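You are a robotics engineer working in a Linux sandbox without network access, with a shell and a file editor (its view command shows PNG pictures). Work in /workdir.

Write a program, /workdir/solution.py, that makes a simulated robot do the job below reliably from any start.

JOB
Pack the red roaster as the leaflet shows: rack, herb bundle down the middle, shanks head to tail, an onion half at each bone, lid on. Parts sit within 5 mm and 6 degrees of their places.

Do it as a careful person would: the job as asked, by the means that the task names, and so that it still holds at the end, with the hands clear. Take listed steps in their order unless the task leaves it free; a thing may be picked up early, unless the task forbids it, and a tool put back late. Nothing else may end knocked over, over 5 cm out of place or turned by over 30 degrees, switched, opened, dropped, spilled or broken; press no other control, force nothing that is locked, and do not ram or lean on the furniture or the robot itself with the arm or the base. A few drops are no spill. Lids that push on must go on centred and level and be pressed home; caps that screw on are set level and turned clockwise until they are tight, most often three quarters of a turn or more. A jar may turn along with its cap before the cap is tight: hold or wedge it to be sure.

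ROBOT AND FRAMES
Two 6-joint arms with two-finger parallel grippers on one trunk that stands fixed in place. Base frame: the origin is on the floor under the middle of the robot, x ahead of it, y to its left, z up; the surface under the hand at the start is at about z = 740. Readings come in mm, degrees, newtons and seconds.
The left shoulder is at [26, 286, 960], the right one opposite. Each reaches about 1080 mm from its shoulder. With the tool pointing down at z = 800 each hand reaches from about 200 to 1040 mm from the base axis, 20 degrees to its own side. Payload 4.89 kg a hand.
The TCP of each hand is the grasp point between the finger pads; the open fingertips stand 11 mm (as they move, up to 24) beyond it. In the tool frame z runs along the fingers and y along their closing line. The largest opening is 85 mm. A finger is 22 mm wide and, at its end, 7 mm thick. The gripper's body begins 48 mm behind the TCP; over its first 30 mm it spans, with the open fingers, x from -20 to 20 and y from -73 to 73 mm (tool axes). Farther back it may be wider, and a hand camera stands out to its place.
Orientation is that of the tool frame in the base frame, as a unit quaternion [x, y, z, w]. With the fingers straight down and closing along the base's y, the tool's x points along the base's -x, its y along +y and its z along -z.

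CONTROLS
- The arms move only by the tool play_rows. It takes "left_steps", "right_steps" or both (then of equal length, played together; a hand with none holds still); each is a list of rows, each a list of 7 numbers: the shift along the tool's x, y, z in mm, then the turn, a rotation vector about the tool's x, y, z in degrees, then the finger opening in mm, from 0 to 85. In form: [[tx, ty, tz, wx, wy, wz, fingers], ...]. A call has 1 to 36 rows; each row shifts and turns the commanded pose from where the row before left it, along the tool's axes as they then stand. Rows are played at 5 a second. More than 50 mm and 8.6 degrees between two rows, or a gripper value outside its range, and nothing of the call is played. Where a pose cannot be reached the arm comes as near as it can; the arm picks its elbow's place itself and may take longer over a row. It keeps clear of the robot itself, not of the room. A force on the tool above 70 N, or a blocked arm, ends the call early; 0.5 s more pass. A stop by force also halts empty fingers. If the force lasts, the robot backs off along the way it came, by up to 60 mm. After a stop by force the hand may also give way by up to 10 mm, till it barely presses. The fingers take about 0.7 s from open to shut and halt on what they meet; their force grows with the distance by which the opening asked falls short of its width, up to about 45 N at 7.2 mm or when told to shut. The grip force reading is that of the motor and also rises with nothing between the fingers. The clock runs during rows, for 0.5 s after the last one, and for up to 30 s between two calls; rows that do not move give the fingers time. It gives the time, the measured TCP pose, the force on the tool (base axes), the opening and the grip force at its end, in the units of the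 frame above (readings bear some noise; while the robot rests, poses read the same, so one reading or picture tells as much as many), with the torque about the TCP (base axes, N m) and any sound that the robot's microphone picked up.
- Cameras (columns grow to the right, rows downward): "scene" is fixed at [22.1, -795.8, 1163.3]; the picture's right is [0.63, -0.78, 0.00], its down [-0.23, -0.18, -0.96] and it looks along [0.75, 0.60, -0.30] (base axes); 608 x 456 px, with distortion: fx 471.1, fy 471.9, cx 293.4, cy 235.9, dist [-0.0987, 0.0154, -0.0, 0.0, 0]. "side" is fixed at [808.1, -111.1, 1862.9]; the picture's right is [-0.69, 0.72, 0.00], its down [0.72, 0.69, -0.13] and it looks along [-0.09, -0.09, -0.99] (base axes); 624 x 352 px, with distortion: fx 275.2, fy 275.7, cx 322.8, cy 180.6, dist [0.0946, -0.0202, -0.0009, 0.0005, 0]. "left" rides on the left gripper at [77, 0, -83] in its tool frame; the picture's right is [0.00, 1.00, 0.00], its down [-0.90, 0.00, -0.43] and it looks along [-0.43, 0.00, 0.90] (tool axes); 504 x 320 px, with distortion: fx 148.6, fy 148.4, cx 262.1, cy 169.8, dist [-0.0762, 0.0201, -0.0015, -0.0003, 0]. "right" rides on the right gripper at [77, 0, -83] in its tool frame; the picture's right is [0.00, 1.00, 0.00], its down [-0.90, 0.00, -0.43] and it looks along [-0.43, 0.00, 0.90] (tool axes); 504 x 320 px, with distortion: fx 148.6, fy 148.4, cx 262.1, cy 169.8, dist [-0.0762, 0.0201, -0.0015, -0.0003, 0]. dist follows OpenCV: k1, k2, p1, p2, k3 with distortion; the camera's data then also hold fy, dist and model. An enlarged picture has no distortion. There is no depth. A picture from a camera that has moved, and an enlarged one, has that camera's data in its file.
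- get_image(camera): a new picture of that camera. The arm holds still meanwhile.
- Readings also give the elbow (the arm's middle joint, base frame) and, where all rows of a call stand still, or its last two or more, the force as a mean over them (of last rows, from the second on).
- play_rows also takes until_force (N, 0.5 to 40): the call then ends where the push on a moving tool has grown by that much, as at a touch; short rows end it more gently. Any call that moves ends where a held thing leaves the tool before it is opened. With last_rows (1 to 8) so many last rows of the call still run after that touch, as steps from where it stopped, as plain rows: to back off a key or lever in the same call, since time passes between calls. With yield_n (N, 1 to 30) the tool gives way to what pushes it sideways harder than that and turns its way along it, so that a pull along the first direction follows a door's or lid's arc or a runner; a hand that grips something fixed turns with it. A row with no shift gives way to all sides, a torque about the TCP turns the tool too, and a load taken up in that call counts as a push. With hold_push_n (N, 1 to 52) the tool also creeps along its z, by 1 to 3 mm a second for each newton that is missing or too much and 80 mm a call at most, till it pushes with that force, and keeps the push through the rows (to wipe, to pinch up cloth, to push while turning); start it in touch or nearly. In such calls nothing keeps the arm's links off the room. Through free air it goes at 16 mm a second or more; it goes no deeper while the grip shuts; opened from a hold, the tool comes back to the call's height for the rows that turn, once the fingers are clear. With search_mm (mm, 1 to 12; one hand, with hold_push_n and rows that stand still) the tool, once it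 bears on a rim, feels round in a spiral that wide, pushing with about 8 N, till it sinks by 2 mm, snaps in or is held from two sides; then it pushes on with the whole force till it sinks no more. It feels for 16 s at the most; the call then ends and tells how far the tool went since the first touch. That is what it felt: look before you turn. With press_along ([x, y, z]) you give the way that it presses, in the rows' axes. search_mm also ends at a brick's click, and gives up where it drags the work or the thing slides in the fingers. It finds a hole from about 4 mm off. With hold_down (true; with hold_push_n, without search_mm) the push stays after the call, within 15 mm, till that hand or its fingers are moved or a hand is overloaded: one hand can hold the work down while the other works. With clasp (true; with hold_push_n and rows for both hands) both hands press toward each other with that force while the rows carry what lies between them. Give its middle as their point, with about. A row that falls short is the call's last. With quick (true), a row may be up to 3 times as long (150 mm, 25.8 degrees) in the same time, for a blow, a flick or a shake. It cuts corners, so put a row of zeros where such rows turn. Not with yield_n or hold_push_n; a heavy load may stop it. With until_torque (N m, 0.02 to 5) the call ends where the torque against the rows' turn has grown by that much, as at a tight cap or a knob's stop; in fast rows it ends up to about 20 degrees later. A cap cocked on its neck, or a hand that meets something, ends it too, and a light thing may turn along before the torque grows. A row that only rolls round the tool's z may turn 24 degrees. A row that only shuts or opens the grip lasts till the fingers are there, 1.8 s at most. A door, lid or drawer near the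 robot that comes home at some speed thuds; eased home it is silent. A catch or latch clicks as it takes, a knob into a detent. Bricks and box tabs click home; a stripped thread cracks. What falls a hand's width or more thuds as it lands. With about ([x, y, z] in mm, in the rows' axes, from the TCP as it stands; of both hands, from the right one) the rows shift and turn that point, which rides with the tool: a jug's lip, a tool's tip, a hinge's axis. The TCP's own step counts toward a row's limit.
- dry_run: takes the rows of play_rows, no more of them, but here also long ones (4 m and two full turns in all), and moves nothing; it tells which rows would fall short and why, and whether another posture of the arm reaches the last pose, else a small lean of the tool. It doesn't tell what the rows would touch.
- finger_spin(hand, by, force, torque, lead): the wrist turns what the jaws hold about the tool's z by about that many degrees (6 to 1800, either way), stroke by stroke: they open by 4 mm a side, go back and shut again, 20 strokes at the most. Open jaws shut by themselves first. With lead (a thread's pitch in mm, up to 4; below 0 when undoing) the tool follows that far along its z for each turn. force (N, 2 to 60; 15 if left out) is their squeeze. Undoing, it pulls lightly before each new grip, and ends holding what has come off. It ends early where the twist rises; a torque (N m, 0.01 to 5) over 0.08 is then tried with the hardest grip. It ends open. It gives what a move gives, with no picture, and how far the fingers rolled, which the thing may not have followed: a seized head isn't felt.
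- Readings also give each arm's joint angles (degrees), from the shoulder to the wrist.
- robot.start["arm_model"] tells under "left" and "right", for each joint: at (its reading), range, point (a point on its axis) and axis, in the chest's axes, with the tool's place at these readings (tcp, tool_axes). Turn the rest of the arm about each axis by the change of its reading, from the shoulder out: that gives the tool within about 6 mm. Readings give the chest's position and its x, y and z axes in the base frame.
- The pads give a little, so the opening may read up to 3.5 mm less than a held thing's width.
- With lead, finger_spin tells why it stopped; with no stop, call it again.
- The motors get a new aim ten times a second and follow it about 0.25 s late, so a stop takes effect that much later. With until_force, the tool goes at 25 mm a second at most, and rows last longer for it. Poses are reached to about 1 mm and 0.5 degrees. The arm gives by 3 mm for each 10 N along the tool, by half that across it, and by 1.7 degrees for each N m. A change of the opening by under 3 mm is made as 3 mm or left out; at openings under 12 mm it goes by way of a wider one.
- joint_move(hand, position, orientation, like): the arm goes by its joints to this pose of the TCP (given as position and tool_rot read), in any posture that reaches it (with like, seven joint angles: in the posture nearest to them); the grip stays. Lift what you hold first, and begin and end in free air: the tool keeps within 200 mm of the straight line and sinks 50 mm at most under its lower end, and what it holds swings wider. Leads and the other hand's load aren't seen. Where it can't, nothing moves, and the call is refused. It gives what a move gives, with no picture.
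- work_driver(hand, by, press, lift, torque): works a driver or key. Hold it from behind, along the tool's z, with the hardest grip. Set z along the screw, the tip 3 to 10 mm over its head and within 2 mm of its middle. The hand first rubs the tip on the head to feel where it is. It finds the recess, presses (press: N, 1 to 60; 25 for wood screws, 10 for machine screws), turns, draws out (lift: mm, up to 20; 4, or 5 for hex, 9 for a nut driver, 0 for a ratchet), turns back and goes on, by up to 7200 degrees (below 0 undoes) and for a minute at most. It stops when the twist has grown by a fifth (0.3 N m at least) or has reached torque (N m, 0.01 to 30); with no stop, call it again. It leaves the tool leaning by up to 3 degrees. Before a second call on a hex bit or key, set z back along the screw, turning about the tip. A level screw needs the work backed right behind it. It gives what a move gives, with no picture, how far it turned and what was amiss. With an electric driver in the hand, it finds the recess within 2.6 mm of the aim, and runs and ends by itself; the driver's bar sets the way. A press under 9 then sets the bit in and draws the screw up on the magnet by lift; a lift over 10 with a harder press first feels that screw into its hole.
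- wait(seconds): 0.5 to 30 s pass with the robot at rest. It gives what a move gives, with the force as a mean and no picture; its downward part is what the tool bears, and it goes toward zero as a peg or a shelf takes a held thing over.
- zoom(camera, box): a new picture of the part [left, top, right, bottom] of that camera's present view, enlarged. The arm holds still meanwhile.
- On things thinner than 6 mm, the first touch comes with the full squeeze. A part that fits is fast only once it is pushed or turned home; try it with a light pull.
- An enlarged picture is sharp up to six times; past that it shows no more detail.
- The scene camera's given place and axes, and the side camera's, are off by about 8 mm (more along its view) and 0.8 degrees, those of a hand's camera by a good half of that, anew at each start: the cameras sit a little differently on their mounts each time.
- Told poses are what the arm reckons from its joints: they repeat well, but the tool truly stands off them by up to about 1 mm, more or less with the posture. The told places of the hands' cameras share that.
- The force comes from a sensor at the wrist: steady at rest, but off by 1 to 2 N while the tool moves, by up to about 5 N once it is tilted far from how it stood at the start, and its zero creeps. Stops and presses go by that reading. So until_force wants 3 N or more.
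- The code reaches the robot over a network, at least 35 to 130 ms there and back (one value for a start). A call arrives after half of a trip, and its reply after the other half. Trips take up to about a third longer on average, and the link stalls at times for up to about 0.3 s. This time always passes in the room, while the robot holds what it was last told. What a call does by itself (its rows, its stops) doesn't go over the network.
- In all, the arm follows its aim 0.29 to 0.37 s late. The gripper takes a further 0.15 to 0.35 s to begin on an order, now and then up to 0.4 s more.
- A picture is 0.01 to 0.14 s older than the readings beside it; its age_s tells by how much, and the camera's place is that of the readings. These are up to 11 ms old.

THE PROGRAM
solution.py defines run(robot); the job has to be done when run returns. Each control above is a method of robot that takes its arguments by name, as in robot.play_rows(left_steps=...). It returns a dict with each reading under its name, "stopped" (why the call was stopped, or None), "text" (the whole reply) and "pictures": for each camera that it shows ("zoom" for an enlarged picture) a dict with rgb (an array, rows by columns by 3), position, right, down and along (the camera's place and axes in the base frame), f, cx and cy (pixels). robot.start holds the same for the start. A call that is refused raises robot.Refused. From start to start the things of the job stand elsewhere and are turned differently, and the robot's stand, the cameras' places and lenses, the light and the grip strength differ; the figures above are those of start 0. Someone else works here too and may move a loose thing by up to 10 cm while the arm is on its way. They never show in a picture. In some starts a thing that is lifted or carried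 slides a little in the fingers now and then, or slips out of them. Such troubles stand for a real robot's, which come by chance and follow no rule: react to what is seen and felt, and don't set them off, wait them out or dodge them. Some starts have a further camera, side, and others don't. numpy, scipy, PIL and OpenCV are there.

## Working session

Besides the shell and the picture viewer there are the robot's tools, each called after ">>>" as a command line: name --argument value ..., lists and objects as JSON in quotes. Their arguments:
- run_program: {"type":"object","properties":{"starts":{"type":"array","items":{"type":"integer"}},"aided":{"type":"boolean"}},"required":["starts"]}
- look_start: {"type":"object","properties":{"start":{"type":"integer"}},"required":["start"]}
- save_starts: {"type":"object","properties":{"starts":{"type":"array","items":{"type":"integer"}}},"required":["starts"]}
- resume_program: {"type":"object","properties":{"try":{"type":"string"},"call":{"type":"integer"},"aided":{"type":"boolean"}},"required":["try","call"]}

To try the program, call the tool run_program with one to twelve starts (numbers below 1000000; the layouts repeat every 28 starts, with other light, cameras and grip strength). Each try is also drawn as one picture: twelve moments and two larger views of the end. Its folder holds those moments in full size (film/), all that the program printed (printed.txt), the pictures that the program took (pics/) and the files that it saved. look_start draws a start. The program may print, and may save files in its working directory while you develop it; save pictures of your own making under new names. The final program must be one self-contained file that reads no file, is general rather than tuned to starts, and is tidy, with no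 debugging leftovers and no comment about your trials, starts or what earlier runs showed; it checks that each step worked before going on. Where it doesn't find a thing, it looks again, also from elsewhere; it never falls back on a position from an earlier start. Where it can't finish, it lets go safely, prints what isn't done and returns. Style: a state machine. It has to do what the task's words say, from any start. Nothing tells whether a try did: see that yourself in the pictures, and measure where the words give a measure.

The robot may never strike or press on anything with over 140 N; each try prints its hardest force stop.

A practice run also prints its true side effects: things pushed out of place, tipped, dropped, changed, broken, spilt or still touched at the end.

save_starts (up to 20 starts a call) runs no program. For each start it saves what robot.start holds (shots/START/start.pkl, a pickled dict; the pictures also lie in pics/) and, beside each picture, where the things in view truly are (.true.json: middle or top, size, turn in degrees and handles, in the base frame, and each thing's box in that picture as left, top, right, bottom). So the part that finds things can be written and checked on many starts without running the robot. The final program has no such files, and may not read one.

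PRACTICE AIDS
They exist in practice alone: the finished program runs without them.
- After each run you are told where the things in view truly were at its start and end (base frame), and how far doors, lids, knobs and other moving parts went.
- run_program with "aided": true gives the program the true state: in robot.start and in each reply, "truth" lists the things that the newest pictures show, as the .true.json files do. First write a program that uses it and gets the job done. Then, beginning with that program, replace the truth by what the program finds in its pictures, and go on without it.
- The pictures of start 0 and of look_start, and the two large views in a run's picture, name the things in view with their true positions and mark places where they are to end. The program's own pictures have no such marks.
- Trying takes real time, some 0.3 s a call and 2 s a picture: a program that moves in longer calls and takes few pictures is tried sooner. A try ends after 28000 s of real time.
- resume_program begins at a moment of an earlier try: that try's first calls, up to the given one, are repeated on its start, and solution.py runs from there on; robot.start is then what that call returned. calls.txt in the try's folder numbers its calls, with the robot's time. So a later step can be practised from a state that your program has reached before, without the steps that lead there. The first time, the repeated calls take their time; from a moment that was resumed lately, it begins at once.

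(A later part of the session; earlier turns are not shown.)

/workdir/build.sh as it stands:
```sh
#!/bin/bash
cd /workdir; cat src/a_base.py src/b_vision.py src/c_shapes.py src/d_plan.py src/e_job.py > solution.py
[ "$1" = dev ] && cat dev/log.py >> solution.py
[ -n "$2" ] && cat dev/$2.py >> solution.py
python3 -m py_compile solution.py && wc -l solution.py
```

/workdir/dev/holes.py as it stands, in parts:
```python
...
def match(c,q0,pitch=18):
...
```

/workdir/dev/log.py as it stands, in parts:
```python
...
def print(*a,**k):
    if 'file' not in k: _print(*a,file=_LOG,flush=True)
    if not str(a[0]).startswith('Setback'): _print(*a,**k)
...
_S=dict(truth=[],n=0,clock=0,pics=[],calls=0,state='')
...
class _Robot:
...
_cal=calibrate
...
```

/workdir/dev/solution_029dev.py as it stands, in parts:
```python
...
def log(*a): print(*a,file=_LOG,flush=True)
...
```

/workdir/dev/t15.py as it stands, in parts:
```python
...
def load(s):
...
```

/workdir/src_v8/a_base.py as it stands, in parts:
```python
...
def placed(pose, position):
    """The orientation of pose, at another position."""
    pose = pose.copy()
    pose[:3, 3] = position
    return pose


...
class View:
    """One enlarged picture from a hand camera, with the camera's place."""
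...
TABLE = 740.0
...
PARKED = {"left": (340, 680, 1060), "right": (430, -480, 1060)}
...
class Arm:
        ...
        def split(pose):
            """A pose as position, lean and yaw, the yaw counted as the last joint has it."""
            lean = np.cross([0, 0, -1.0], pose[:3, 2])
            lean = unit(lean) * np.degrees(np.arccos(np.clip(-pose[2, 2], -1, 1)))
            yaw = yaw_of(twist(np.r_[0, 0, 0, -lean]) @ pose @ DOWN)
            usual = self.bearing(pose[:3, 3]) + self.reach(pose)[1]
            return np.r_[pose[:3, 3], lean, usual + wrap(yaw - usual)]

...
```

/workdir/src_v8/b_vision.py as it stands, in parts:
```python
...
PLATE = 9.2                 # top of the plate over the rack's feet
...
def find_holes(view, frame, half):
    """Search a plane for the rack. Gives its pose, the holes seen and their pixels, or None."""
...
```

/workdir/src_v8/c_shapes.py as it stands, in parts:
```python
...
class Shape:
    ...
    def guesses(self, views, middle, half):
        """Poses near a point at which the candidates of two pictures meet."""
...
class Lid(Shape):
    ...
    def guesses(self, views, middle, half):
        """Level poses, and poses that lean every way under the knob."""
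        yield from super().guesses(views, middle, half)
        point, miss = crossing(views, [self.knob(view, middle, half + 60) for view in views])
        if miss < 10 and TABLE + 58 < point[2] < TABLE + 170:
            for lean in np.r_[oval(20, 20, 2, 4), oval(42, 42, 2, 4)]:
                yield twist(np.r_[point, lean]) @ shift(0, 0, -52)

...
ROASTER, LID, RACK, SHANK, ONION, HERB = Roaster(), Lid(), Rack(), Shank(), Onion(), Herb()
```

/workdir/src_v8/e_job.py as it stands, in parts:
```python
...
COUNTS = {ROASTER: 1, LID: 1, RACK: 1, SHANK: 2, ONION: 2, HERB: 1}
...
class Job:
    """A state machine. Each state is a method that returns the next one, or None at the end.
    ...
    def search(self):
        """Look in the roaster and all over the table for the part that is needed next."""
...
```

```bash
cd /workdir && cat dev/state.py dev/mont.py dev/off.py; ls runs/050_start363/pics | sed -n 1,10p; ls runs/050_start363/pics | grep png | sed -n 25,75p | tr '\n' ' '; cat dev/x15.py | head -60
```

```text
# rebuild a job from a saved picture's list of things
exec(open('/workdir/dev/off.py').read())
exec(compile(open('/workdir/src/e_job.py').read(),'e_job','exec'))
NAMES={s.name:s for s in COUNTS}
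class Rb: pass
def job_at(run,i):
    D=pickle.load(open('/workdir/runs/%s/data.pkl'%run,'rb'));rb=Rb();rb.start=pickle.load(open('/workdir/shots/0/start.pkl','rb'))
    j=Job(rb)
    for n,p,l in D[i]['things']:
        t=Thing(NAMES[n],p);t.is_level=l;j.things.append(t)
    j.homes[RACK]=[p for d in D if d["label"]=="take_stock" for n,p,l in d["things"] if n=="rack"][0];j.row=j.homes[RACK][:2,3]
    near=max(j.roaster.pose[0,3]-70,j.row[0]-105)
    j.spots=[((near+dx,j.row[1],TABLE),dx/60) for dx in (0,70,140)]
    return j,D
def d(p): return '(%.1f,%.1f,%.1f y%.1f p%.1f r%.1f)'%(*p[:3,3],yaw_of(p),pitch_of(p),roll_of(p))
def vw(D,i): return mkview(D[i],D[i]['mount'])
import sys
from PIL import Image
def mont(files,out,cols=2,rot=False,scale=1):
    ims=[Image.open(f).convert('RGB') for f in files]
    if rot: ims=[i.rotate(180) for i in ims]
    if scale!=1: ims=[i.resize((int(i.width*scale),int(i.height*scale)),Image.LANCZOS) for i in ims]
    w=max(i.width for i in ims);h=max(i.height for i in ims)
    M=Image.new('RGB',(w*cols,h*((len(ims)+cols-1)//cols)))
    for k,i in enumerate(ims): M.paste(i,((k%cols)*w,(k//cols)*h))
    M.save(out)
if __name__=='__main__':
    out=sys.argv[1];cols=int(sys.argv[2]);rot=int(sys.argv[3]);sc=float(sys.argv[4])
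    mont(sys.argv[5:],out,cols,rot,sc)
import sys,glob,pickle,time,os
from PIL import Image
np_=__import__('numpy');np_.set_printoptions(linewidth=170,suppress=True,precision=2)
exec(open('/workdir/src/a_base.py').read())
for n in ('b_vision','c_shapes','d_plan'):
    if os.path.exists('/workdir/src/%s.py'%n): exec(compile(open('/workdir/src/%s.py'%n).read(),n,'exec'))
class FakeArm: pass
def mkview(d,mount=None):
    a=FakeArm();a.camera=d['camera'];a.opening=d['opening'];a.mount=np.eye(4) if mount is None else mount
    v=View(d['picture'],a);v.label=d['label'];v.arm=d['arm'];v.truth=d['truth'];return v
def tr(v,name): return [t for t in v.truth if t['name']==name]
SETS=sorted(glob.glob('/workdir/runs/01[34]_*/data.pkl'))
def views(f):
    m=pickle.load(open(f.replace('data.pkl','mount.pkl'),'rb'))
    return [mkview(d,m[d['arm']]) for d in pickle.load(open(f,'rb'))]
def grid(ims,cols,size=None,out='/workdir/pics/m.png'):
    ims=[np.clip(i,0,255).astype(np.uint8) for i in ims];ims=[np.dstack([i]*3) if i.ndim==2 else i for i in ims]
    size=size or ims[0].shape[1::-1];ims=[cv2.resize(i,size,interpolation=cv2.INTER_AREA) for i in ims]
    while len(ims)%cols: ims.append(ims[0]*0)
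    Image.fromarray(np.vstack([np.hstack(ims[i:i+cols]) for i in range(0,len(ims),cols)])).save(out)
000_left.json
000_left.png
000_right.json
000_right.png
000_scene.json
000_scene.png
000_side.json
000_side.png
004_zoom.json
004_zoom.png
063_zoom.png 073_zoom.png 075_zoom.png 079_zoom.png 081_zoom.png 085_zoom.png 094_zoom.png 105_zoom.png 107_zoom.png 111_zoom.png 122_zoom.png 124_zoom.png 126_zoom.png 128_zoom.png 130_zoom.png 133_zoom.png 135_zoom.png 137_zoom.png 139_zoom.png 141_zoom.png 145_zoom.png 154_zoom.png 156_zoom.png 159_zoom.png 161_zoom.png 163_zoom.png 165_zoom.png 167_zoom.png 169_zoom.png 171_zoom.png 173_zoom.png 175_zoom.png 178_zoom.png 180_zoom.png 182_zoom.png 184_zoom.png 186_zoom.png 188_zoom.png 190_zoom.png 194_zoom.png 196_zoom.png 208_zoom.png 210_zoom.png 212_zoom.png 214_zoom.png 218_zoom.png 220_zoom.png 222_zoom.png 224_zoom.png 226_zoom.png 228_zoom.png 
def run(robot):
    now=robot.start
    rb=_Robot(robot);rb.start=pickle.load(open('/workdir/shots/300/start.pkl','rb'))
    j=_S['job']=Job(rb)
    j.left.reading=j.right.reading=now
    j.right.mount=twist([0.88, -2.24, -11.33, -0.04, -0.47, -0.07]);j.left.mount=twist([0.25, 1.12, 1.87, -0.32, -0.12, 0.23])
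    j.calibrated=[j.left,j.right];j.arm=j.right;j.right.asked=0.0
    rack=j.thing=Thing(RACK,level(884.6,24.3,749.2,0));j.things=[rack];j.homes[RACK]=rack.pose
    x,y=rack.pose[:2,3]
    j.hints={shape: np.array([x, y - 300] if shape.firm else [x + 20, y + 190]) for shape in COUNTS}
    g=RACK.grips(None)[1];j.plan=Plan(g,rack.pose,rack.pose,8,8);j.in_hand=inverse(g.hold.tool)
    print('opening',j.right.opening,j.right.squeeze,now['right_torque'],now['right_ft_force'])
    j.find_rack=j.recover
    ch=j.choose
    def choose():
        if 'rack' in j.filled: return j.finish
        return ch()
    j.choose=choose
    j.run()
    pickle.dump(_S['pics'],open('data.pkl','wb'))
```

```bash
cd /workdir && sed -n 298,325p src/e_job.py; ls runs/050_start363/film; cat runs/050_start363/pics/$(ls runs/050_start363/pics | grep json | sed -n 30p)
```

```text
        arm.move(raised(tool, 4), raised(tool, -12), step=0.8, until_force=touch)
        return arm.pose[2, 3] - tool[2, 3]

    def let_go(self, margin):
        """Open each finger by a margin, and take the hand away."""
        arm = self.arm
        self.thing.pose, self.in_hand = arm.pose @ self.in_hand, None
        arm.fingers(arm.opening + 2 * margin + 1)
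        arm.go(backed(arm.pose), step=10)
        self.rise()

    def put_back(self):
        self.rise()
        self.feel_down(self.plan.start @ inverse(self.in_hand))
        self.let_go(self.plan.pick_margin)

    def lay_down_rack(self):
        """Lower a rack that has swung round in the fingers onto its first place, by feel.

        The torque tells which way it sticks out: the less there is, the farther it hangs down.
        """
        arm, (x, y) = self.arm, self.homes[RACK][:2, 3]
        about_x, about_y, _ = arm.reading[arm.name + "_torque"]
        yaw = yaw_of(arm.pose @ DOWN) - np.degrees(np.arctan2(-about_x, about_y))
        height = TRAVEL + 110 * ramp(np.hypot(about_x, about_y), 0.17, 0.1)
        over = level(x - 110, y, height, yaw) @ DOWN
        arm.go(arm.within_reach(raised(arm.pose, height - arm.pose[2, 3])), over, step=20, turn=4)
        arm.move(raised(over, TABLE + 30 - height), step=4.0, until_force=RACK.touch)
00_0s.png
01_28s.png
02_67s.png
03_94s.png
04_128s.png
05_184s.png
06_231s.png
07_351s.png
08_434s.png
09_540s.png
10_739s.png
11_808s.png
{"position": [814.3, 82.3, 922.5], "right": [0.0288, 0.9996, -0.0014], "down": [0.9018, -0.0253, 0.4316], "along": [0.4313, -0.0137, -0.9021], "f": 459.3, "cx": 248.6, "cy": 184.2, "age_s": 0.049}
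```

```bash
cd /workdir/runs/050_start363/pics && python3 /workdir/dev/mont.py /workdir/pics/m.png 4 1 0.7 105_zoom.png 107_zoom.png 111_zoom.png 122_zoom.png 124_zoom.png 133_zoom.png 135_zoom.png 137_zoom.png 139_zoom.png 141_zoom.png 145_zoom.png 154_zoom.png 156_zoom.png 159_zoom.png 161_zoom.png 167_zoom.png 169_zoom.png 171_zoom.png 173_zoom.png 175_zoom.png
```

```text
(no output)
```

View /workdir/pics/m.png

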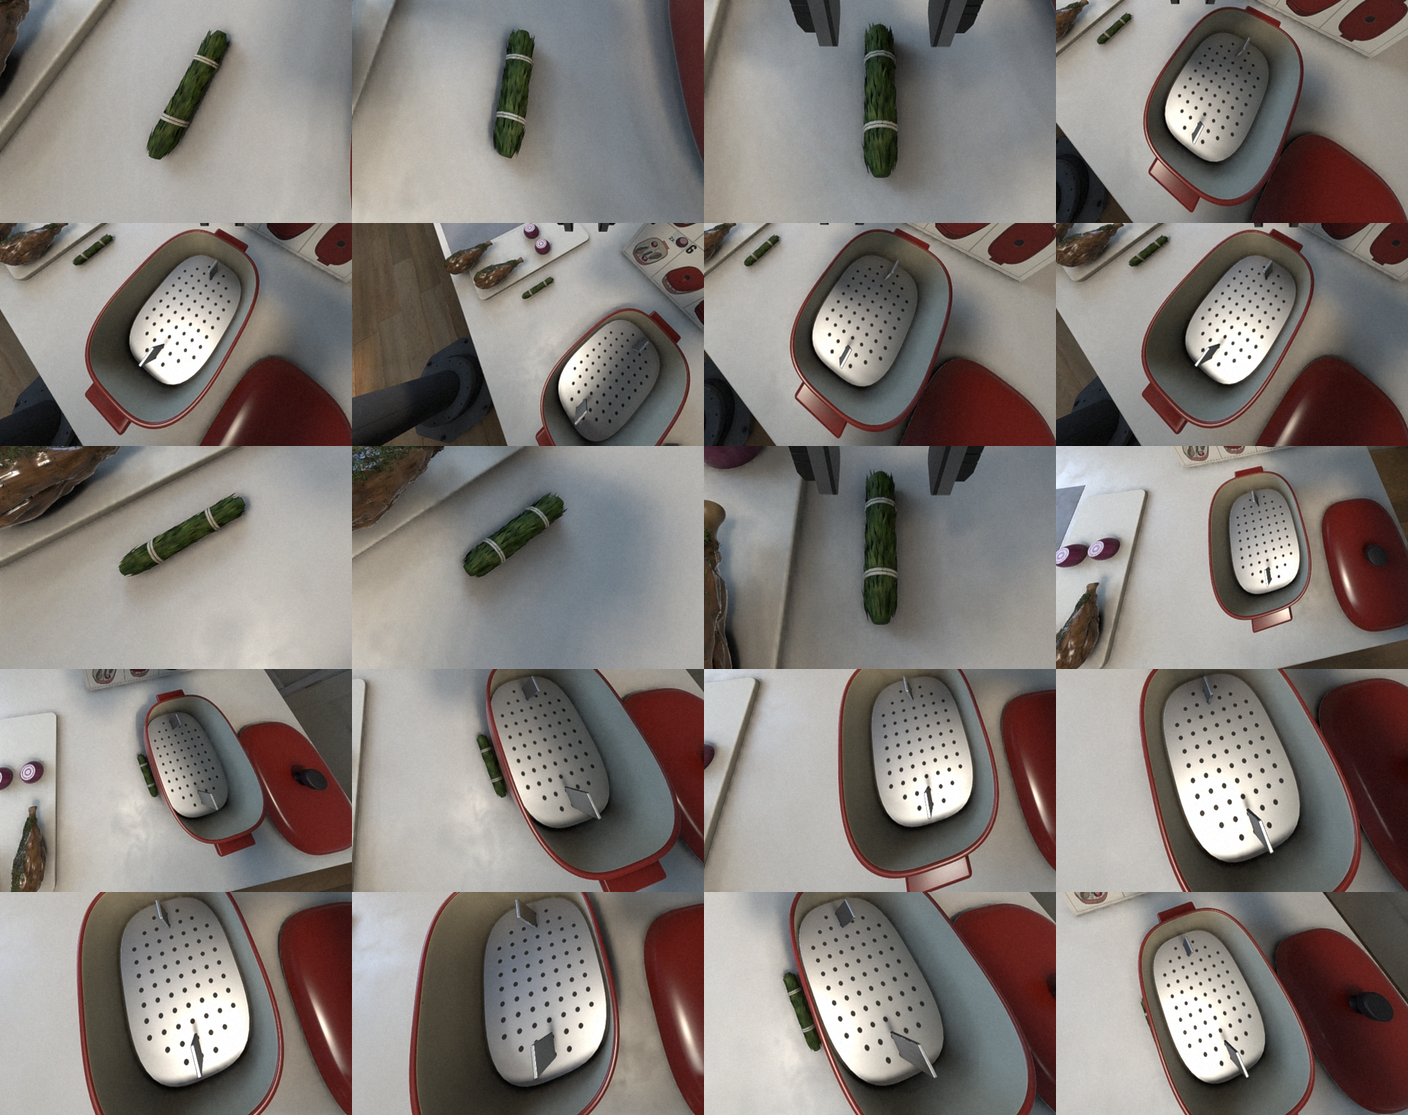

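```bash
cd /workdir && cat > dev/t60.py <<'E'
import glob,re
for f in sorted(glob.glob('/workdir/runs/0[2-4]*_start*/log.txt')):
    L=open(f).read().split('\n');state='';last=None
    for i,l in enumerate(L):
        if re.match('[A-Z_]+ t=',l): state=l
        if 'refit herb' in l: last=l
        if 'SLIP' in l and 'herb' in state:
            nxt=[m for m in L[i:i+60] if 'refit herb' in m or 'stock herb' in m][:1]
            print(f.split('/')[3],state[:5],state.split()[-1],l.strip()[5:60],'|',re.search(r'\(.*?\)',last).group(0) if last else '','->',re.search(r'\(.*?\)',nxt[0]).group(0) if nxt else None)
E
python3 dev/t60.py; ls -d runs/0[2-4]*_start* | wc -l; grep -l "CARRY.*herb" runs/0[2-4]*/log.txt | wc -l
```

```text
021_start76 SET_D left after 11.0s moved [-263.6 -206.3   64.8] set_down | (1075.5,248.4,761.0 y51.7 p-0.0 r-0.0) -> (830.5,19.5,746.9 y3.8 p0.5 r0.0)
021_start81 CARRY left after 4.3s moved [-142.8 -105.7  130.2] carry | (1022.2,233.6,756.5 y149.8 p-12.0 r-1.1) -> (914.6,132.7,746.5 y166.8 p-1.0 r0.0)
021_start81 CARRY right after 3.6s moved [  40.4 -107.2  142. ] carry | (788.4,62.4,749.0 y0.0 p-0.0 r-0.0) -> (812.5,11.5,747.3 y-0.0 p1.2 r-0.0)
024_start30 SET_D right forced at [ 0.   0.  58.3] | (642.1,-91.9,749.0 y-1.3 p-0.0 r-0.0) -> (718.0,-257.6,762.6 y-1.4 p1.0 r-0.0)
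025_start10 SET_D right forced at [ 0.  0. 70.] | (708.1,12.9,749.0 y-1.0 p0.0 r0.0) -> (780.1,-177.2,761.6 y1.4 p1.5 r0.0)
025_start105 CARRY right forced at [-31.8  80.  128.4] | (688.0,68.4,749.0 y-0.9 p0.0 r0.0) -> (730.6,-87.2,761.0 y0.6 p1.6 r0.0)
025_start76 CARRY right forced at [-16.2  52.7 129.8] | (831.5,29.8,749.0 y7.2 p0.0 r-0.0) -> (881.6,-129.9,761.0 y2.6 p1.1 r0.0)
025_start88 SET_D right forced at [-0.  -0.  99.6] | (815.6,-61.1,749.0 y5.3 p-0.0 r-0.0) -> (882.0,-284.6,761.5 y2.2 p0.3 r0.0)
025_start98 SET_D right forced at [-0.   0.  99.3] | (756.3,23.2,749.0 y-0.4 p0.0 r0.0) -> (824.9,-186.8,760.0 y-3.6 p0.9 r-0.0)
029_start129 SET_D left after 7.0s moved [-227.7 -127.3   49.3] set_down | (979.6,150.4,761.0 y-1.9 p0.0 r0.0) -> (753.7,20.3,747.9 y155.2 p-1.5 r0.1)
030_start10 CARRY right forced at [ -0.1  76.6 128.8] | (780.8,14.5,749.0 y89.9 p-0.0 r-0.0) -> (783.6,-171.0,760.7 y117.9 p0.2 r-0.0)
030_start146 CARRY right forced at [-10.1  27.1 129.3] | (718.2,-25.4,749.0 y-0.4 p0.0 r-0.0) -> (778.8,-222.1,761.9 y-0.3 p1.3 r-0.0)
030_start151 SET_D right forced at [-0.  -0.  84.6] | (768.8,12.1,749.0 y-0.4 p-0.0 r-0.0) -> (838.6,-173.0,762.1 y-1.0 p-0.2 r0.0)
030_start88 CARRY right forced at [-16.9  49.9 130.1] | (814.7,-60.8,749.0 y9.6 p-0.0 r-0.0) -> (866.4,-210.4,761.0 y-0.2 p0.9 r-0.0)
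031_start105 SET_D right forced at [  0.   0. 113.] | (832.3,67.5,749.0 y-30.5 p0.0 r0.0) -> (762.3,-111.8,760.7 y0.8 p1.6 r0.0)
031_start140 CARRY right forced at [-10.1  28.2 128. ] | (680.8,-125.9,749.0 y1.7 p-0.0 r-0.0) -> (741.3,-296.1,760.5 y2.1 p1.0 r0.0)
031_start151 SET_D right forced at [-0.   0.  99.5] | (767.2,17.1,749.0 y-0.4 p0.0 r-0.0) -> (839.1,-170.4,761.6 y2.1 p0.9 r0.0)
031_start88 SET_D right forced at [  0.    0.  113.9] | (815.1,-62.2,749.0 y8.1 p-0.0 r-0.0) -> (882.6,-284.4,760.5 y2.2 p0.7 r0.0)
035_start199 SET_D right forced at [-0.  -0.  84.8] | (772.1,-42.3,749.0 y29.5 p-0.0 r0.0) -> (842.3,-260.5,761.2 y3.1 p1.3 r0.0)
035_start213 CARRY right forced at [-30.8  81.4 128.2] | (749.0,24.6,749.0 y-0.3 p-0.0 r-0.0) -> (787.0,-119.9,763.1 y2.1 p0.8 r0.0)
035_start218 CARRY right forced at [-21.5  53.5 126.8] | (776.0,-75.6,749.0 y-1.9 p0.0 r0.0) -> (830.6,-204.6,759.7 y-0.1 p4.0 r-0.0)
035_start218 CARRY right after 2.1s moved [  0.2  -0.1 124.5] carry | (830.0,-205.1,762.2 y-1.4 p-0.0 r-0.0) -> (831.7,-196.4,769.7 y3.4 p-2.9 r-0.1)
035_start222 CARRY right forced at [-29.   84.3 128.1] | (761.8,-30.6,749.0 y-1.0 p-0.0 r0.0) -> (798.7,-166.4,760.1 y6.7 p-1.0 r-0.1)
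037_start201 SET_D right herb pushed to the wall | (711.5,68.0,749.0 y0.6 p-0.0 r-0.0) -> (789.0,-134.1,760.1 y-0.4 p0.0 r0.2)
037_start205 SET_D right herb pushed to the wall | (683.1,-127.1,749.0 y-1.2 p0.0 r0.0) -> (754.0,-317.7,759.9 y-0.4 p-0.0 r0.1)
037_start208 SET_D right herb pushed to the wall | (716.4,-71.6,749.0 y148.8 p-0.0 r-0.0) -> (790.0,-267.2,757.8 y-2.4 p0.3 r0.0)
037_start213 SET_D right herb pushed to the wall | (748.6,26.2,749.0 y-1.6 p-0.0 r-0.0) -> (820.8,-164.4,761.7 y2.6 p0.2 r0.2)
037_start218 SET_D right herb pushed to the wall | (776.0,-72.8,749.0 y149.2 p-0.0 r0.0) -> (850.9,-262.5,762.1 y1.2 p0.1 r0.5)
037_start222 SET_D right herb pushed to the wall | (761.3,-31.0,749.0 y-1.6 p0.0 r0.0) -> (829.5,-226.7,762.1 y0.7 p-0.3 r-0.0)
038_start193 SET_D right herb pushed to the wall | (784.8,59.7,749.0 y-0.6 p0.0 r0.0) -> (857.5,-127.7,762.0 y-1.1 p-0.2 r-0.3)
038_start197 SET_D right herb pushed to the wall | (895.0,18.6,761.0 y49.1 p-0.0 r0.0) -> (720.1,-329.6,764.6 y-4.1 p0.1 r0.1)
038_start199 SET_D right herb pushed to the wall | (772.9,-42.5,749.0 y-0.2 p-0.0 r0.0) -> (841.8,-237.0,762.2 y1.2 p-0.0 r0.2)
038_start201 SET_D right herb pushed to the wall | (714.2,65.7,749.0 y0.7 p0.0 r-0.0) -> (788.9,-135.0,760.1 y-0.4 p0.3 r-0.1)
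038_start205 SET_D right herb pushed to the wall | (679.6,-127.6,749.0 y0.3 p-0.0 r-0.0) -> (754.3,-317.9,758.6 y-0.3 p0.2 r0.2)
038_start208 SET_D right herb pushed to the wall | (715.0,-72.7,749.0 y-0.5 p0.0 r-0.0) -> (790.1,-267.7,762.1 y-2.3 p-0.1 r0.0)
039_start302 CARRY left after 2.5s moved [  0.2   0.1 130.6] carry | (882.6,156.6,761.0 y143.8 p0.0 r-0.0) -> (887.8,163.0,758.0 y141.8 p-1.3 r-0.0)
039_start306 CARRY right after 3.8s moved [ 33.5 -98.5 140.2] carry | (761.0,-29.1,749.0 y-0.8 p0.0 r0.0) -> (776.4,-115.6,749.0 y-0.4 p-0.0 r0.0)
039_start306 CARRY right after 2.4s moved [  0.7  -1.9 137.8] carry | (776.4,-115.6,749.0 y-0.4 p-0.0 r0.0) -> (721.7,-101.0,745.9 y140.0 p-1.6 r-0.0)
039_start306 CARRY right after 2.2s moved [ -0.1  -0.2 142.4] carry | (756.1,-26.0,749.0 y-32.0 p0.0 r0.0) -> (760.1,-22.3,745.4 y146.6 p-4.5 r-0.3)
039_start306 CARRY right after 4.1s moved [   4.2 -138.4  142.1] carry | (824.3,-29.0,749.0 y-2.0 p0.0 r0.0) -> (829.5,-106.9,749.0 y0.9 p0.0 r0.0)
039_start307 CARRY left after 4.0s moved [-124.4  -96.9  130.3] carry | (889.7,83.4,761.0 y-1.7 p0.0 r0.0) -> (814.7,32.2,760.5 y-0.7 p1.9 r-0.0)
039_start308 CARRY left after 6.6s moved [-297.9 -263.2  127.2] carry | (967.7,119.7,761.0 y89.8 p0.0 r0.0) -> (682.8,-126.8,745.7 y0.7 p3.4 r0.0)
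039_start308 CARRY right after 6.1s moved [-32.6 425.8 131.1] carry | (752.0,-324.4,757.2 y2.7 p2.4 r-0.0) -> (741.4,75.0,755.5 y35.6 p2.0 r-0.1)
039_start308 GRASP right after 74.0s moved [-19.1 463.6  -0.2] grasp | (724.9,97.9,761.0 y31.4 p0.0 r0.0) -> (724.9,97.9,761.0 y31.4 p0.0 r0.0)
039_start308 SET_D right after 5.8s moved [-0.2  0.4 75.1] set_down | (722.0,101.8,756.0 y30.1 p0.9 r0.0) -> (722.3,102.8,754.2 y0.6 p3.7 r0.0)
039_start308 CARRY right after 2.1s moved [ -0.6  -0.8 127.4] carry | (722.2,104.5,755.6 y-0.1 p1.1 r-0.0) -> (725.5,113.4,750.5 y-2.8 p2.3 r-0.1)
039_start308 SET_D right after 8.0s moved [ 2.7  3.2 43.7] set_down | (714.5,99.5,756.4 y0.2 p0.1 r0.0) -> None
039_start311 CARRY right after 2.4s moved [  0.1   0.  140.7] carry | (767.6,-41.9,749.0 y-0.7 p0.0 r-0.0) -> (768.2,-42.7,747.2 y-1.1 p2.4 r-0.0)
047_start322 CARRY left after 1.0s moved [ 0.   0.  47.6] carry | (1023.0,172.4,749.0 y86.1 p0.0 r0.0) -> (1028.1,170.9,744.7 y86.7 p-0.2 r0.0)
047_start322 CARRY left after 1.0s moved [-0.4 -0.2 38.9] carry | (1026.3,172.5,749.0 y86.5 p-0.0 r0.0) -> (1030.1,171.2,745.4 y86.6 p0.1 r-0.0)
047_start322 CARRY left after 3.4s moved [-44.  -22.3 138.2] carry | (1028.7,172.2,749.0 y86.5 p0.0 r0.0) -> (1034.7,173.3,745.5 y85.9 p1.1 r-0.0)
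047_start322 CARRY left after 1.2s moved [ 0.5 -0.3 46.6] carry | (1033.2,173.0,749.0 y86.4 p0.0 r-0.0) -> (1037.3,172.7,745.4 y86.0 p1.2 r-0.0)
048_start300 CARRY left after 2.4s moved [  0.8  -0.2 142.4] carry | (926.4,53.8,749.0 y4.1 p0.0 r-0.0) -> (887.2,58.8,747.7 y6.6 p1.3 r-0.0)
049_start333 SET_D left after 7.6s moved [-239.9 -179.3   26.2] set_down | (1021.0,234.1,755.5 y149.9 p-12.2 r0.0) -> (787.3,53.8,749.1 y0.2 p1.6 r0.0)
049_start334 CARRY right after 1.7s moved [  0.1  -0.4 102.1] carry | (757.4,-26.9,749.0 y-0.9 p0.0 r-0.0) -> (758.1,-8.0,748.4 y-1.0 p0.8 r-0.0)
152
113
```

```bash
cd /workdir && sed -n 150,200p runs/050_start363/calls.txt | tr '\n' ';'; echo; ls runs/050_start368/pics | grep png | sed -n 20,50p | tr '\n' ' '; sed -n 55,110p runs/050_start368/calls.txt | tr '\n' ';'
```

```text
150 259.8 s zoom;151 261.5 s play_rows;152 261.6 s zoom;153 263.8 s play_rows;154 263.9 s zoom;155 265.2 s play_rows;156 265.3 s zoom;157 267.2 s play_rows;158 267.2 s zoom;159 269.9 s play_rows;160 270.0 s zoom;161 274.7 s play_rows;162 279.7 s play_rows;163 279.8 s zoom;164 281.5 s play_rows;165 281.6 s zoom;166 287.9 s play_rows;167 303.8 s play_rows;168 311.6 s play_rows;169 315.2 s play_rows;170 316.1 s play_rows;171 321.9 s play_rows;172 323.5 s play_rows;173 325.5 s play_rows;174 330.0 s play_rows;175 330.1 s zoom;176 331.4 s play_rows;177 331.5 s zoom;178 333.3 s play_rows;179 333.3 s zoom;180 335.1 s play_rows;181 335.1 s zoom;182 350.7 s play_rows;183 352.2 s play_rows;184 352.3 s zoom;185 353.8 s play_rows;186 353.8 s zoom;187 356.0 s play_rows;188 356.1 s zoom;189 357.8 s play_rows;190 357.9 s zoom;191 359.9 s play_rows;192 360.0 s zoom;193 361.5 s play_rows;194 361.6 s zoom;195 362.9 s play_rows;196 363.0 s zoom;197 364.3 s play_rows;198 364.4 s zoom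;199 365.8 s play_rows;200 365.9 s zoom;
044_zoom.png 046_zoom.png 049_zoom.png 051_zoom.png 055_zoom.png 062_zoom.png 072_zoom.png 074_zoom.png 078_zoom.png 081_zoom.png 085_zoom.png 097_zoom.png 099_zoom.png 1001_zoom.png 1003_zoom.png 1006_zoom.png 1008_zoom.png 1011_zoom.png 1013_zoom.png 1017_zoom.png 1019_zoom.png 1022_zoom.png 1024_zoom.png 1027_zoom.png 1029_zoom.png 1033_zoom.png 1035_zoom.png 1038_zoom.png 103_zoom.png 1040_zoom.png 1043_zoom.png 55 102.5 s play_rows;56 105.7 s play_rows;57 105.7 s zoom;58 107.0 s play_rows;59 107.1 s zoom;60 111.6 s play_rows;61 116.4 s play_rows;62 116.5 s zoom;63 118.2 s play_rows;64 118.3 s zoom;65 120.3 s play_rows;66 124.6 s play_rows;67 124.7 s zoom;68 130.4 s play_rows;69 133.4 s play_rows;70 134.3 s play_rows;71 136.2 s play_rows;72 137.7 s play_rows;73 139.2 s play_rows;74 140.5 s play_rows;75 141.8 s play_rows;76 143.9 s play_rows;77 143.9 s zoom;78 145.7 s play_rows;79 145.7 s zoom;80 151.5 s play_rows;81 155.5 s play_rows;82 155.5 s zoom;83 157.8 s play_rows;84 157.8 s zoom;85 161.6 s play_rows;86 166.3 s play_rows;87 166.3 s zoom;88 168.1 s play_rows;89 168.1 s zoom;90 173.8 s play_rows;91 178.2 s play_rows;92 178.3 s zoom;93 180.0 s play_rows;94 180.1 s zoom;95 185.8 s play_rows;96 193.2 s play_rows;97 199.5 s play_rows;98 204.0 s play_rows;99 209.5 s play_rows;100 211.2 s play_rows;101 213.2 s play_rows;102 218.2 s play_rows;103 221.3 s play_rows;104 221.4 s zoom;105 223.6 s play_rows;106 223.7 s zoom;107 228.3 s play_rows;108 233.2 s play_rows;109 233.2 s zoom;110 234.9 s play_rows;
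```

```bash
cd /workdir/runs/050_start368/pics && ls | grep zoom.png | sort -n | sed -n 22,50p | tr '\n' ' '; python3 /workdir/dev/mont.py /workdir/pics/m.png 4 1 0.7 $(ls | grep zoom.png | sort -n | sed -n 25,48p)
```

```text
072_zoom.png 074_zoom.png 078_zoom.png 081_zoom.png 085_zoom.png 097_zoom.png 099_zoom.png 103_zoom.png 105_zoom.png 109_zoom.png 111_zoom.png 115_zoom.png 117_zoom.png 130_zoom.png 133_zoom.png 136_zoom.png 138_zoom.png 142_zoom.png 144_zoom.png 156_zoom.png 158_zoom.png 162_zoom.png 164_zoom.png 168_zoom.png 170_zoom.png 182_zoom.png 184_zoom.png 187_zoom.png 189_zoom.png 
```

View /workdir/pics/m.png

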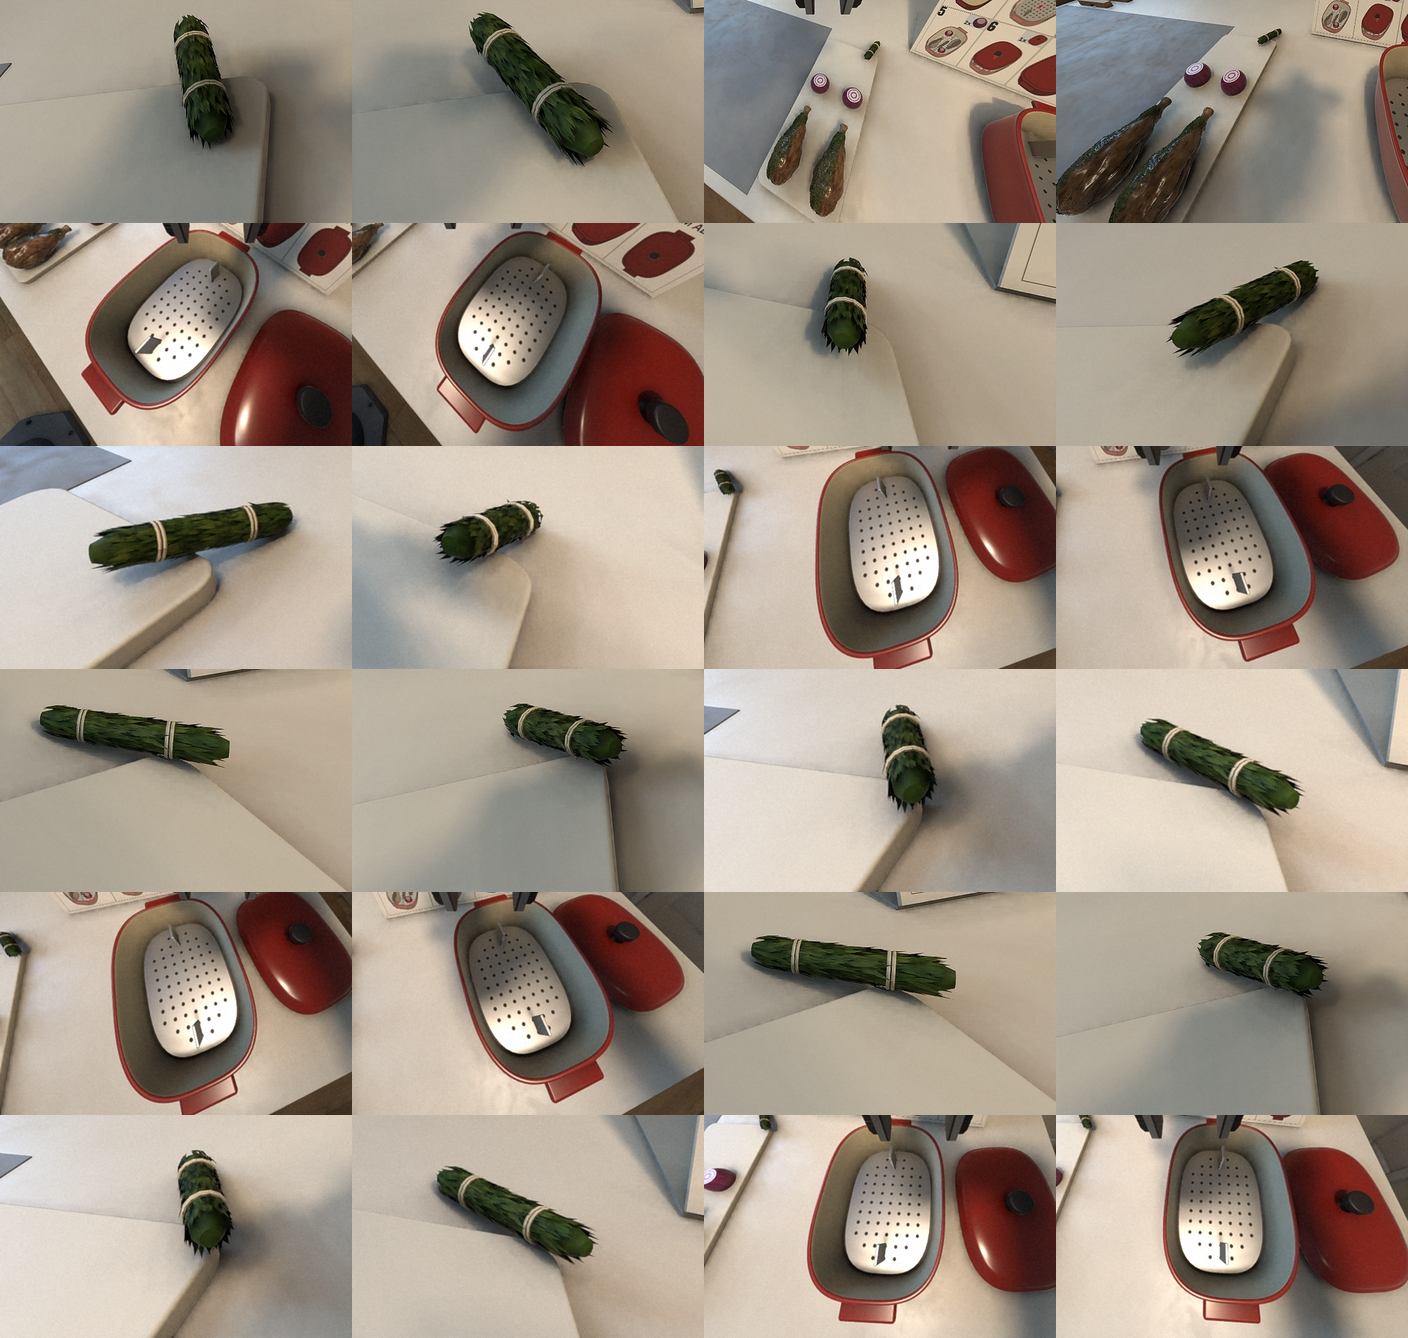

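>>> save_starts --starts '[363,368]'

```text
shots/363: start.pkl, pics/000_scene.true.json, pics/000_right.true.json, pics/000_left.true.json, pics/000_side.true.json
shots/368: start.pkl, pics/000_scene.true.json, pics/000_right.true.json, pics/000_left.true.json, pics/000_side.true.json
```

```bash
cd /workdir && cat > dev/resume.py <<'E'


# ---- resume harness: rebuild the job's state from the try's own calibration pictures
import json as _json, glob as _glob
def _load_pic(f):
    p=_json.load(open(f[:-4]+'.json'));p['rgb']=np.array(_Image.open(f).convert('RGB'));return p
def _rebuild(j,folder):
    files=sorted(_glob.glob(folder+'/pics/*_zoom.png'),key=lambda f:int(f.split('/')[-1].split('_')[0]))
    v=View(_load_pic(files[0]),j.right)
    pose=RACK.guesses([v],np.array([800,-50,TABLE+PLATE]),220)[0]
    rack=placed(pose,(*pose[:2,3],TABLE+PLATE))
    for arm,fs in((j.right,files[1:6]),(j.left,files[6:11])):
        S=[]
        for f in fs:
            v=View(_load_pic(f),arm);found=find_holes(v,placed(np.eye(4),rack[:3,3]),(150,150))
            if found: S.append((v,*found[1:]))
        arm.mount,rack,miss=_cal(S)
    j.calibrated=[j.left,j.right];j.homes[RACK]=rack;x,y=rack[:2,3]
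    j.hints={shape: np.array([x, y - 300] if shape.firm else [x + 20, y + 190]) for shape in COUNTS}
def run(robot):
    cfg=_json.load(open('/workdir/dev/resume.json'))
    now=robot.start
    best=None
    for name in cfg['tries']:
        st=pickle.load(open('/workdir/shots/%s/start.pkl'%name.split('start')[1],'rb'))
        d=np.abs(np.subtract(st['pictures']['scene']['position'],cfg.get('scene',st['pictures']['scene']['position']))).sum()
        best=(name,st)
    name,st=best
    rb=_Robot(robot);rb.start=st
    j=_S['job']=Job(rb);_rebuild(j,'/workdir/runs/'+name)
    j.left.reading=j.right.reading=now
    j.arm=j.left if np.linalg.norm(np.subtract(now['left_position'],PARKED['left']))>30 else j.right
    j.arm.asked=j.arm.opening
    j.find_rack=j.recover
    if cfg.get('herb'): j.hints[HERB]=np.array(cfg['herb'],float)
    j.hints[RACK]=j.hints[ROASTER]
    ch=j.choose
    def choose():
        if cfg.get('until') in j.filled or j.mishaps>cfg.get('mishaps',8): return j.finish
        return ch()
    j.choose=choose
    t0=_time.time()
    try: j.run()
    finally:
        log('END t=%.0f real %.0f setbacks %d transfers %d pics %d'%(_S['clock'],_time.time()-t0,j.setbacks,j.transfers,len(_S['pics'])))
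        pickle.dump(_S['pics'],open('data.pkl','wb'))
E
echo '{"tries":["050_start368"],"herb":[1049,70],"until":"herb bundle","mishaps":1}' > dev/resume.json; ./build.sh dev resume
```

```text
2160 solution.py
```

>>> resume_program --try "050_start368" --call 75 --aided true

```text
start 368: the program ran to its end; ended at 305 s after 58 calls; force stops 0; side effects: none; picture: runs/052_start368/film.png
truly, at the start (base frame, mm): red roaster middle [883.0, -262.0, 784.0], turned -90.0 degrees; roasting rack middle [833.0, -65.0, 771.0], turned -94.0 degrees; seared lamb shank middle [791.0, 152.0, 778.0], turned 0.0 degrees; red onion half middle [913.0, 151.0, 766.0], turned -90.0 degrees; seared lamb shank middle [790.0, 74.0, 778.0], turned 0.0 degrees; red onion half middle [912.0, 73.0, 766.0], turned -90.0 degrees; herb bundle middle [1049.0, 70.0, 761.0], turned -72.0 degrees; red roaster lid middle [886.0, -478.0, 770.0], turned -85.0 degrees
truly, at the end (base frame, mm): red roaster middle [883.0, -262.0, 784.0], turned -90.0 degrees; roasting rack middle [883.0, -261.0, 775.0], turned -90.0 degrees; seared lamb shank middle [791.0, 152.0, 778.0], turned 0.0 degrees; red onion half middle [913.0, 151.0, 766.0], turned -90.0 degrees; seared lamb shank middle [790.0, 74.0, 778.0], turned 0.0 degrees; red onion half middle [912.0, 73.0, 766.0], turned -90.0 degrees; herb bundle middle [1066.0, 57.0, 757.0], turned -55.0 degrees; red roaster lid middle [886.0, -478.0, 770.0], turned -85.0 degrees
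Not in place: herb bundle, left shank, right shank, far onion half, near onion half, lid
```

```bash
cd /workdir; cut -c1-220 runs/052_start368/log.txt
```

```text
RECOVER t=0 call 0 pic 0  left
TAKE_STOCK t=0 call 0 pic 0  left
   scan [995.  70.] 240 left 11s ['shank ERR(1.4,1.0,-1.0 y-0.2 t0)', 'shank ERR(1.5,0.8,-1.4 y-0.2 t0)', 'onion half ERR(1.6,1.3,-1.7 y0.0 t0)', 'onion half ERR(1.8,1.0,-2.3 y0.0 t0)', 'herb bundle ERR(2.1,0.4,-2.8 y-1.
   scan [ 835. -364.] 240 right 20s ['roaster ERR(-0.4,-0.3,-0.0 y-0.2 t0)', 'lid ERR(-0.6,-0.3,-2.0 y-0.1 t0)', 'rack ERR(-0.4,-0.0,-0.3 y-0.3 t0)']
   stock shank (792.4,153.0,777.0 y-0.2 p0.3 r7.0)
   stock shank (791.5,74.8,776.6 y-0.2 p-0.8 r2.0)
   stock onion half (914.6,152.3,764.3 y0.0 p-0.3 r-0.5)
   stock onion half (913.8,74.0,763.7 y0.0 p-0.3 r-0.9)
   stock herb bundle (1060.1,58.4,757.2 y165.2 p-16.6 r-0.8)
   stock roaster (882.6,-262.3,740.0 y-0.2 p-0.0 r0.0)
   stock lid (885.4,-478.3,738.0 y4.9 p0.6 r1.4)
   stock rack (882.6,-261.0,752.9 y-0.3 p0.1 r0.2)
INSPECT t=159 call 9 pic 4  right
   refit rack True level (882.5,-260.9,753.2 y-0.4 p0.0 r-0.0)  ERR(-0.5,0.1,0.0 y-0.4 t0) share 1.00 free (882.5,-260.9,753.8 y-0.4 p0.4 r-0.1) flat 1.00
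   roaster (882.2,-261.5,740.0 y-0.1 p0.0 r0.0)  ERR(-0.8,0.5,-0.0 y-0.1 t0) filled ['rack']
   in: rack (0.3,0.7,13.2 y-0.3 p-0.0 r-0.0) TRUE (0.0,1.0,13.2 y0.0 p-0.0 r0.0) t0
CHOOSE t=167 call 13 pic 6  right
MEASURE t=167 call 13 pic 6 herb bundle right
   refit herb bundle True NOTLEVEL (1059.5,59.4,759.9 y165.0 p-17.2 r-0.7)  ERR(1.5,1.4,-0.1 y-2.0 t18) share 0.92 free (1059.5,59.4,759.9 y165.0 p-17.2 r-0.7)
MAKE_PLAN t=178 call 18 pic 8 herb bundle left
MEASURE t=178 call 18 pic 8 herb bundle left
   refit herb bundle True NOTLEVEL (1057.3,58.2,760.1 y165.1 p-17.5 r-0.7)  ERR(-0.7,0.2,0.1 y-1.9 t18) share 0.91 free (1057.3,58.2,760.1 y165.1 p-17.5 r-0.7)
MAKE_PLAN t=192 call 23 pic 10 herb bundle right
NUDGE t=192 call 23 pic 10 herb bundle right
   draw (1027.9,87.8,788.2 y-22.5 p-30.0 r0.0) [-13.8 -33.3   0. ]
    #26 l 30 rows ask 0.0 -> [1026.4, 86.8, 797.6] F [-1.7, -1.1, 0.9] w 0.0 f 26.7 
    #27 l 17 rows ask 0.0 -> [1029.1, 87.9, 784.9] F [-1.5, -1.4, 1.2] w 0.0 f 26.4 
    #28 l 24 rows ask 0.0 -> [1014.9, 54.3, 784.7] F [-1.9, -0.1, 0.7] w 0.0 f 26.5 
Setback: no grip on the herb bundle
RECOVER t=226 call 30 pic 10 herb bundle left
TAKE_STOCK t=226 call 30 pic 10 herb bundle left
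   stock shank (792.4,153.0,777.0 y-0.2 p0.3 r7.0)
   stock shank (791.5,74.8,776.6 y-0.2 p-0.8 r2.0)
   stock onion half (914.6,152.3,764.3 y0.0 p-0.3 r-0.5)
   stock onion half (913.8,74.0,763.7 y0.0 p-0.3 r-0.9)
   stock herb bundle (1057.3,58.2,760.1 y165.1 p-17.5 r-0.7)
   stock roaster (882.2,-261.5,740.0 y-0.1 p0.0 r0.0)
   stock lid (885.4,-478.3,738.0 y4.9 p0.6 r1.4)
   stock rack (882.5,-260.9,753.2 y-0.4 p0.0 r-0.0)
INSPECT t=226 call 30 pic 10 herb bundle left
   refit rack True level (882.6,-261.1,753.2 y-0.4 p0.0 r-0.0)  ERR(-0.4,-0.1,0.0 y-0.4 t0) share 0.98 free (882.5,-261.2,753.6 y-0.3 p0.3 r-0.1) flat 0.98
   roaster (882.2,-261.7,740.0 y-0.4 p0.0 r0.0)  ERR(-0.8,0.3,-0.0 y-0.4 t0) filled ['rack']
   in: rack (0.4,0.5,13.2 y0.0 p-0.0 r-0.0) TRUE (0.0,1.0,13.2 y0.0 p-0.0 r0.0) t0
CHOOSE t=236 call 35 pic 12 herb bundle right
MEASURE t=236 call 35 pic 12 herb bundle right
   refit herb bundle True NOTLEVEL (1067.8,57.7,757.1 y37.9 p12.0 r-1.3)  ERR(1.8,0.7,0.1 y2.9 t18) share 0.96 free (1067.8,57.7,757.1 y37.9 p12.0 r-1.3)
MAKE_PLAN t=247 call 40 pic 14 herb bundle left
MEASURE t=247 call 40 pic 14 herb bundle left
   refit herb bundle True NOTLEVEL (1064.9,57.4,757.7 y37.7 p12.5 r0.9)  ERR(-1.1,0.4,0.7 y2.7 t18) share 0.94 free (1064.9,57.4,757.7 y37.7 p12.5 r0.9)
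MAKE_PLAN t=259 call 45 pic 16 herb bundle right
NUDGE t=259 call 45 pic 16 herb bundle right
   draw (1023.3,58.6,792.4 y-14.8 p-30.8 r-13.1) [-33.3 -13.8   0. ]
    #48 l 27 rows ask 0.0 -> [1025.2, 60.9, 801.6] F [-2.6, -1.0, 1.1] w 0.0 f 26.5 
    #49 l 17 rows ask 0.0 -> [1023.3, 58.8, 788.6] F [-1.4, -1.4, 1.3] w 0.0 f 27.0 
    #50 l 25 rows ask 0.0 -> [989.1, 45.8, 788.9] F [-1.3, -1.6, 0.7] w 0.0 f 26.6 
Setback: no grip on the herb bundle
RECOVER t=291 call 52 pic 16 herb bundle left
TAKE_STOCK t=291 call 52 pic 16 herb bundle left
   stock shank (792.4,153.0,777.0 y-0.2 p0.3 r7.0)
   stock shank (791.5,74.8,776.6 y-0.2 p-0.8 r2.0)
   stock onion half (914.6,152.3,764.3 y0.0 p-0.3 r-0.5)
   stock onion half (913.8,74.0,763.7 y0.0 p-0.3 r-0.9)
   stock herb bundle (1064.9,57.4,757.7 y37.7 p12.5 r0.9)
   stock roaster (882.2,-261.7,740.0 y-0.4 p0.0 r0.0)
   stock lid (885.4,-478.3,738.0 y4.9 p0.6 r1.4)
   stock rack (882.6,-261.1,753.2 y-0.4 p0.0 r-0.0)
INSPECT t=291 call 52 pic 16 herb bundle left
   refit rack True level (882.5,-260.7,753.2 y-0.3 p0.0 r0.0)  ERR(-0.5,0.3,-0.0 y-0.3 t0) share 1.00 free (882.5,-260.7,752.9 y-0.3 p0.2 r0.1) flat 1.00
   roaster (882.2,-261.4,740.0 y-0.2 p0.0 r0.0)  ERR(-0.8,0.6,-0.0 y-0.2 t0) filled ['rack']
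   in: rack (0.3,0.6,13.2 y-0.2 p-0.0 r-0.0) TRUE (0.0,1.0,13.2 y0.0 p-0.0 r0.0) t0
FINISH t=302 call 57 pic 18 herb bundle right
Not in place: herb bundle, left shank, right shank, far onion half, near onion half, lid
END t=305 real 242 setbacks 2 transfers 2 pics 18
```

```bash
cd /workdir && echo '{"tries":["050_start363"],"herb":[700,-130],"until":"herb bundle","mishaps":1}' > dev/resume.json; ./build.sh dev resume
```

```text
2160 solution.py
```

>>> resume_program --try "050_start363" --call 124 --aided true

```text
start 363: the program ran to its end; ended at 438 s after 149 calls; force stops 0; side effects: none; picture: runs/053_start363/film.png
truly, at the start (base frame, mm): red roaster middle [747.0, -276.0, 784.0], turned -85.0 degrees; roasting rack middle [673.0, -82.0, 771.0], turned 89.0 degrees; seared lamb shank middle [599.0, 141.0, 778.0], turned 10.0 degrees; red onion half middle [770.0, 131.0, 766.0], turned -90.0 degrees; seared lamb shank middle [648.0, 54.0, 778.0], turned 0.0 degrees; red onion half middle [773.0, 65.0, 766.0], turned -93.0 degrees; herb bundle middle [892.0, 83.0, 761.0], turned 88.0 degrees; red roaster lid middle [671.0, -501.0, 770.0], turned -90.0 degrees; white prep board middle [740.0, 92.0, 746.0], turned -90.0 degrees
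truly, at the end (base frame, mm): red roaster middle [747.0, -276.0, 784.0], turned -85.0 degrees; roasting rack middle [748.0, -276.0, 775.0], turned -85.0 degrees; seared lamb shank middle [599.0, 141.0, 778.0], turned 10.0 degrees; red onion half middle [770.0, 131.0, 766.0], turned -90.0 degrees; seared lamb shank middle [648.0, 54.0, 778.0], turned 0.0 degrees; red onion half middle [773.0, 65.0, 766.0], turned -93.0 degrees; herb bundle middle [728.0, -183.0, 749.0], turned 100.0 degrees; red roaster lid middle [671.0, -501.0, 770.0], turned -90.0 degrees
Cannot go on: no herb bundle is to be seen
Not in place: herb bundle, left shank, right shank, far onion half, near onion half, lid
```

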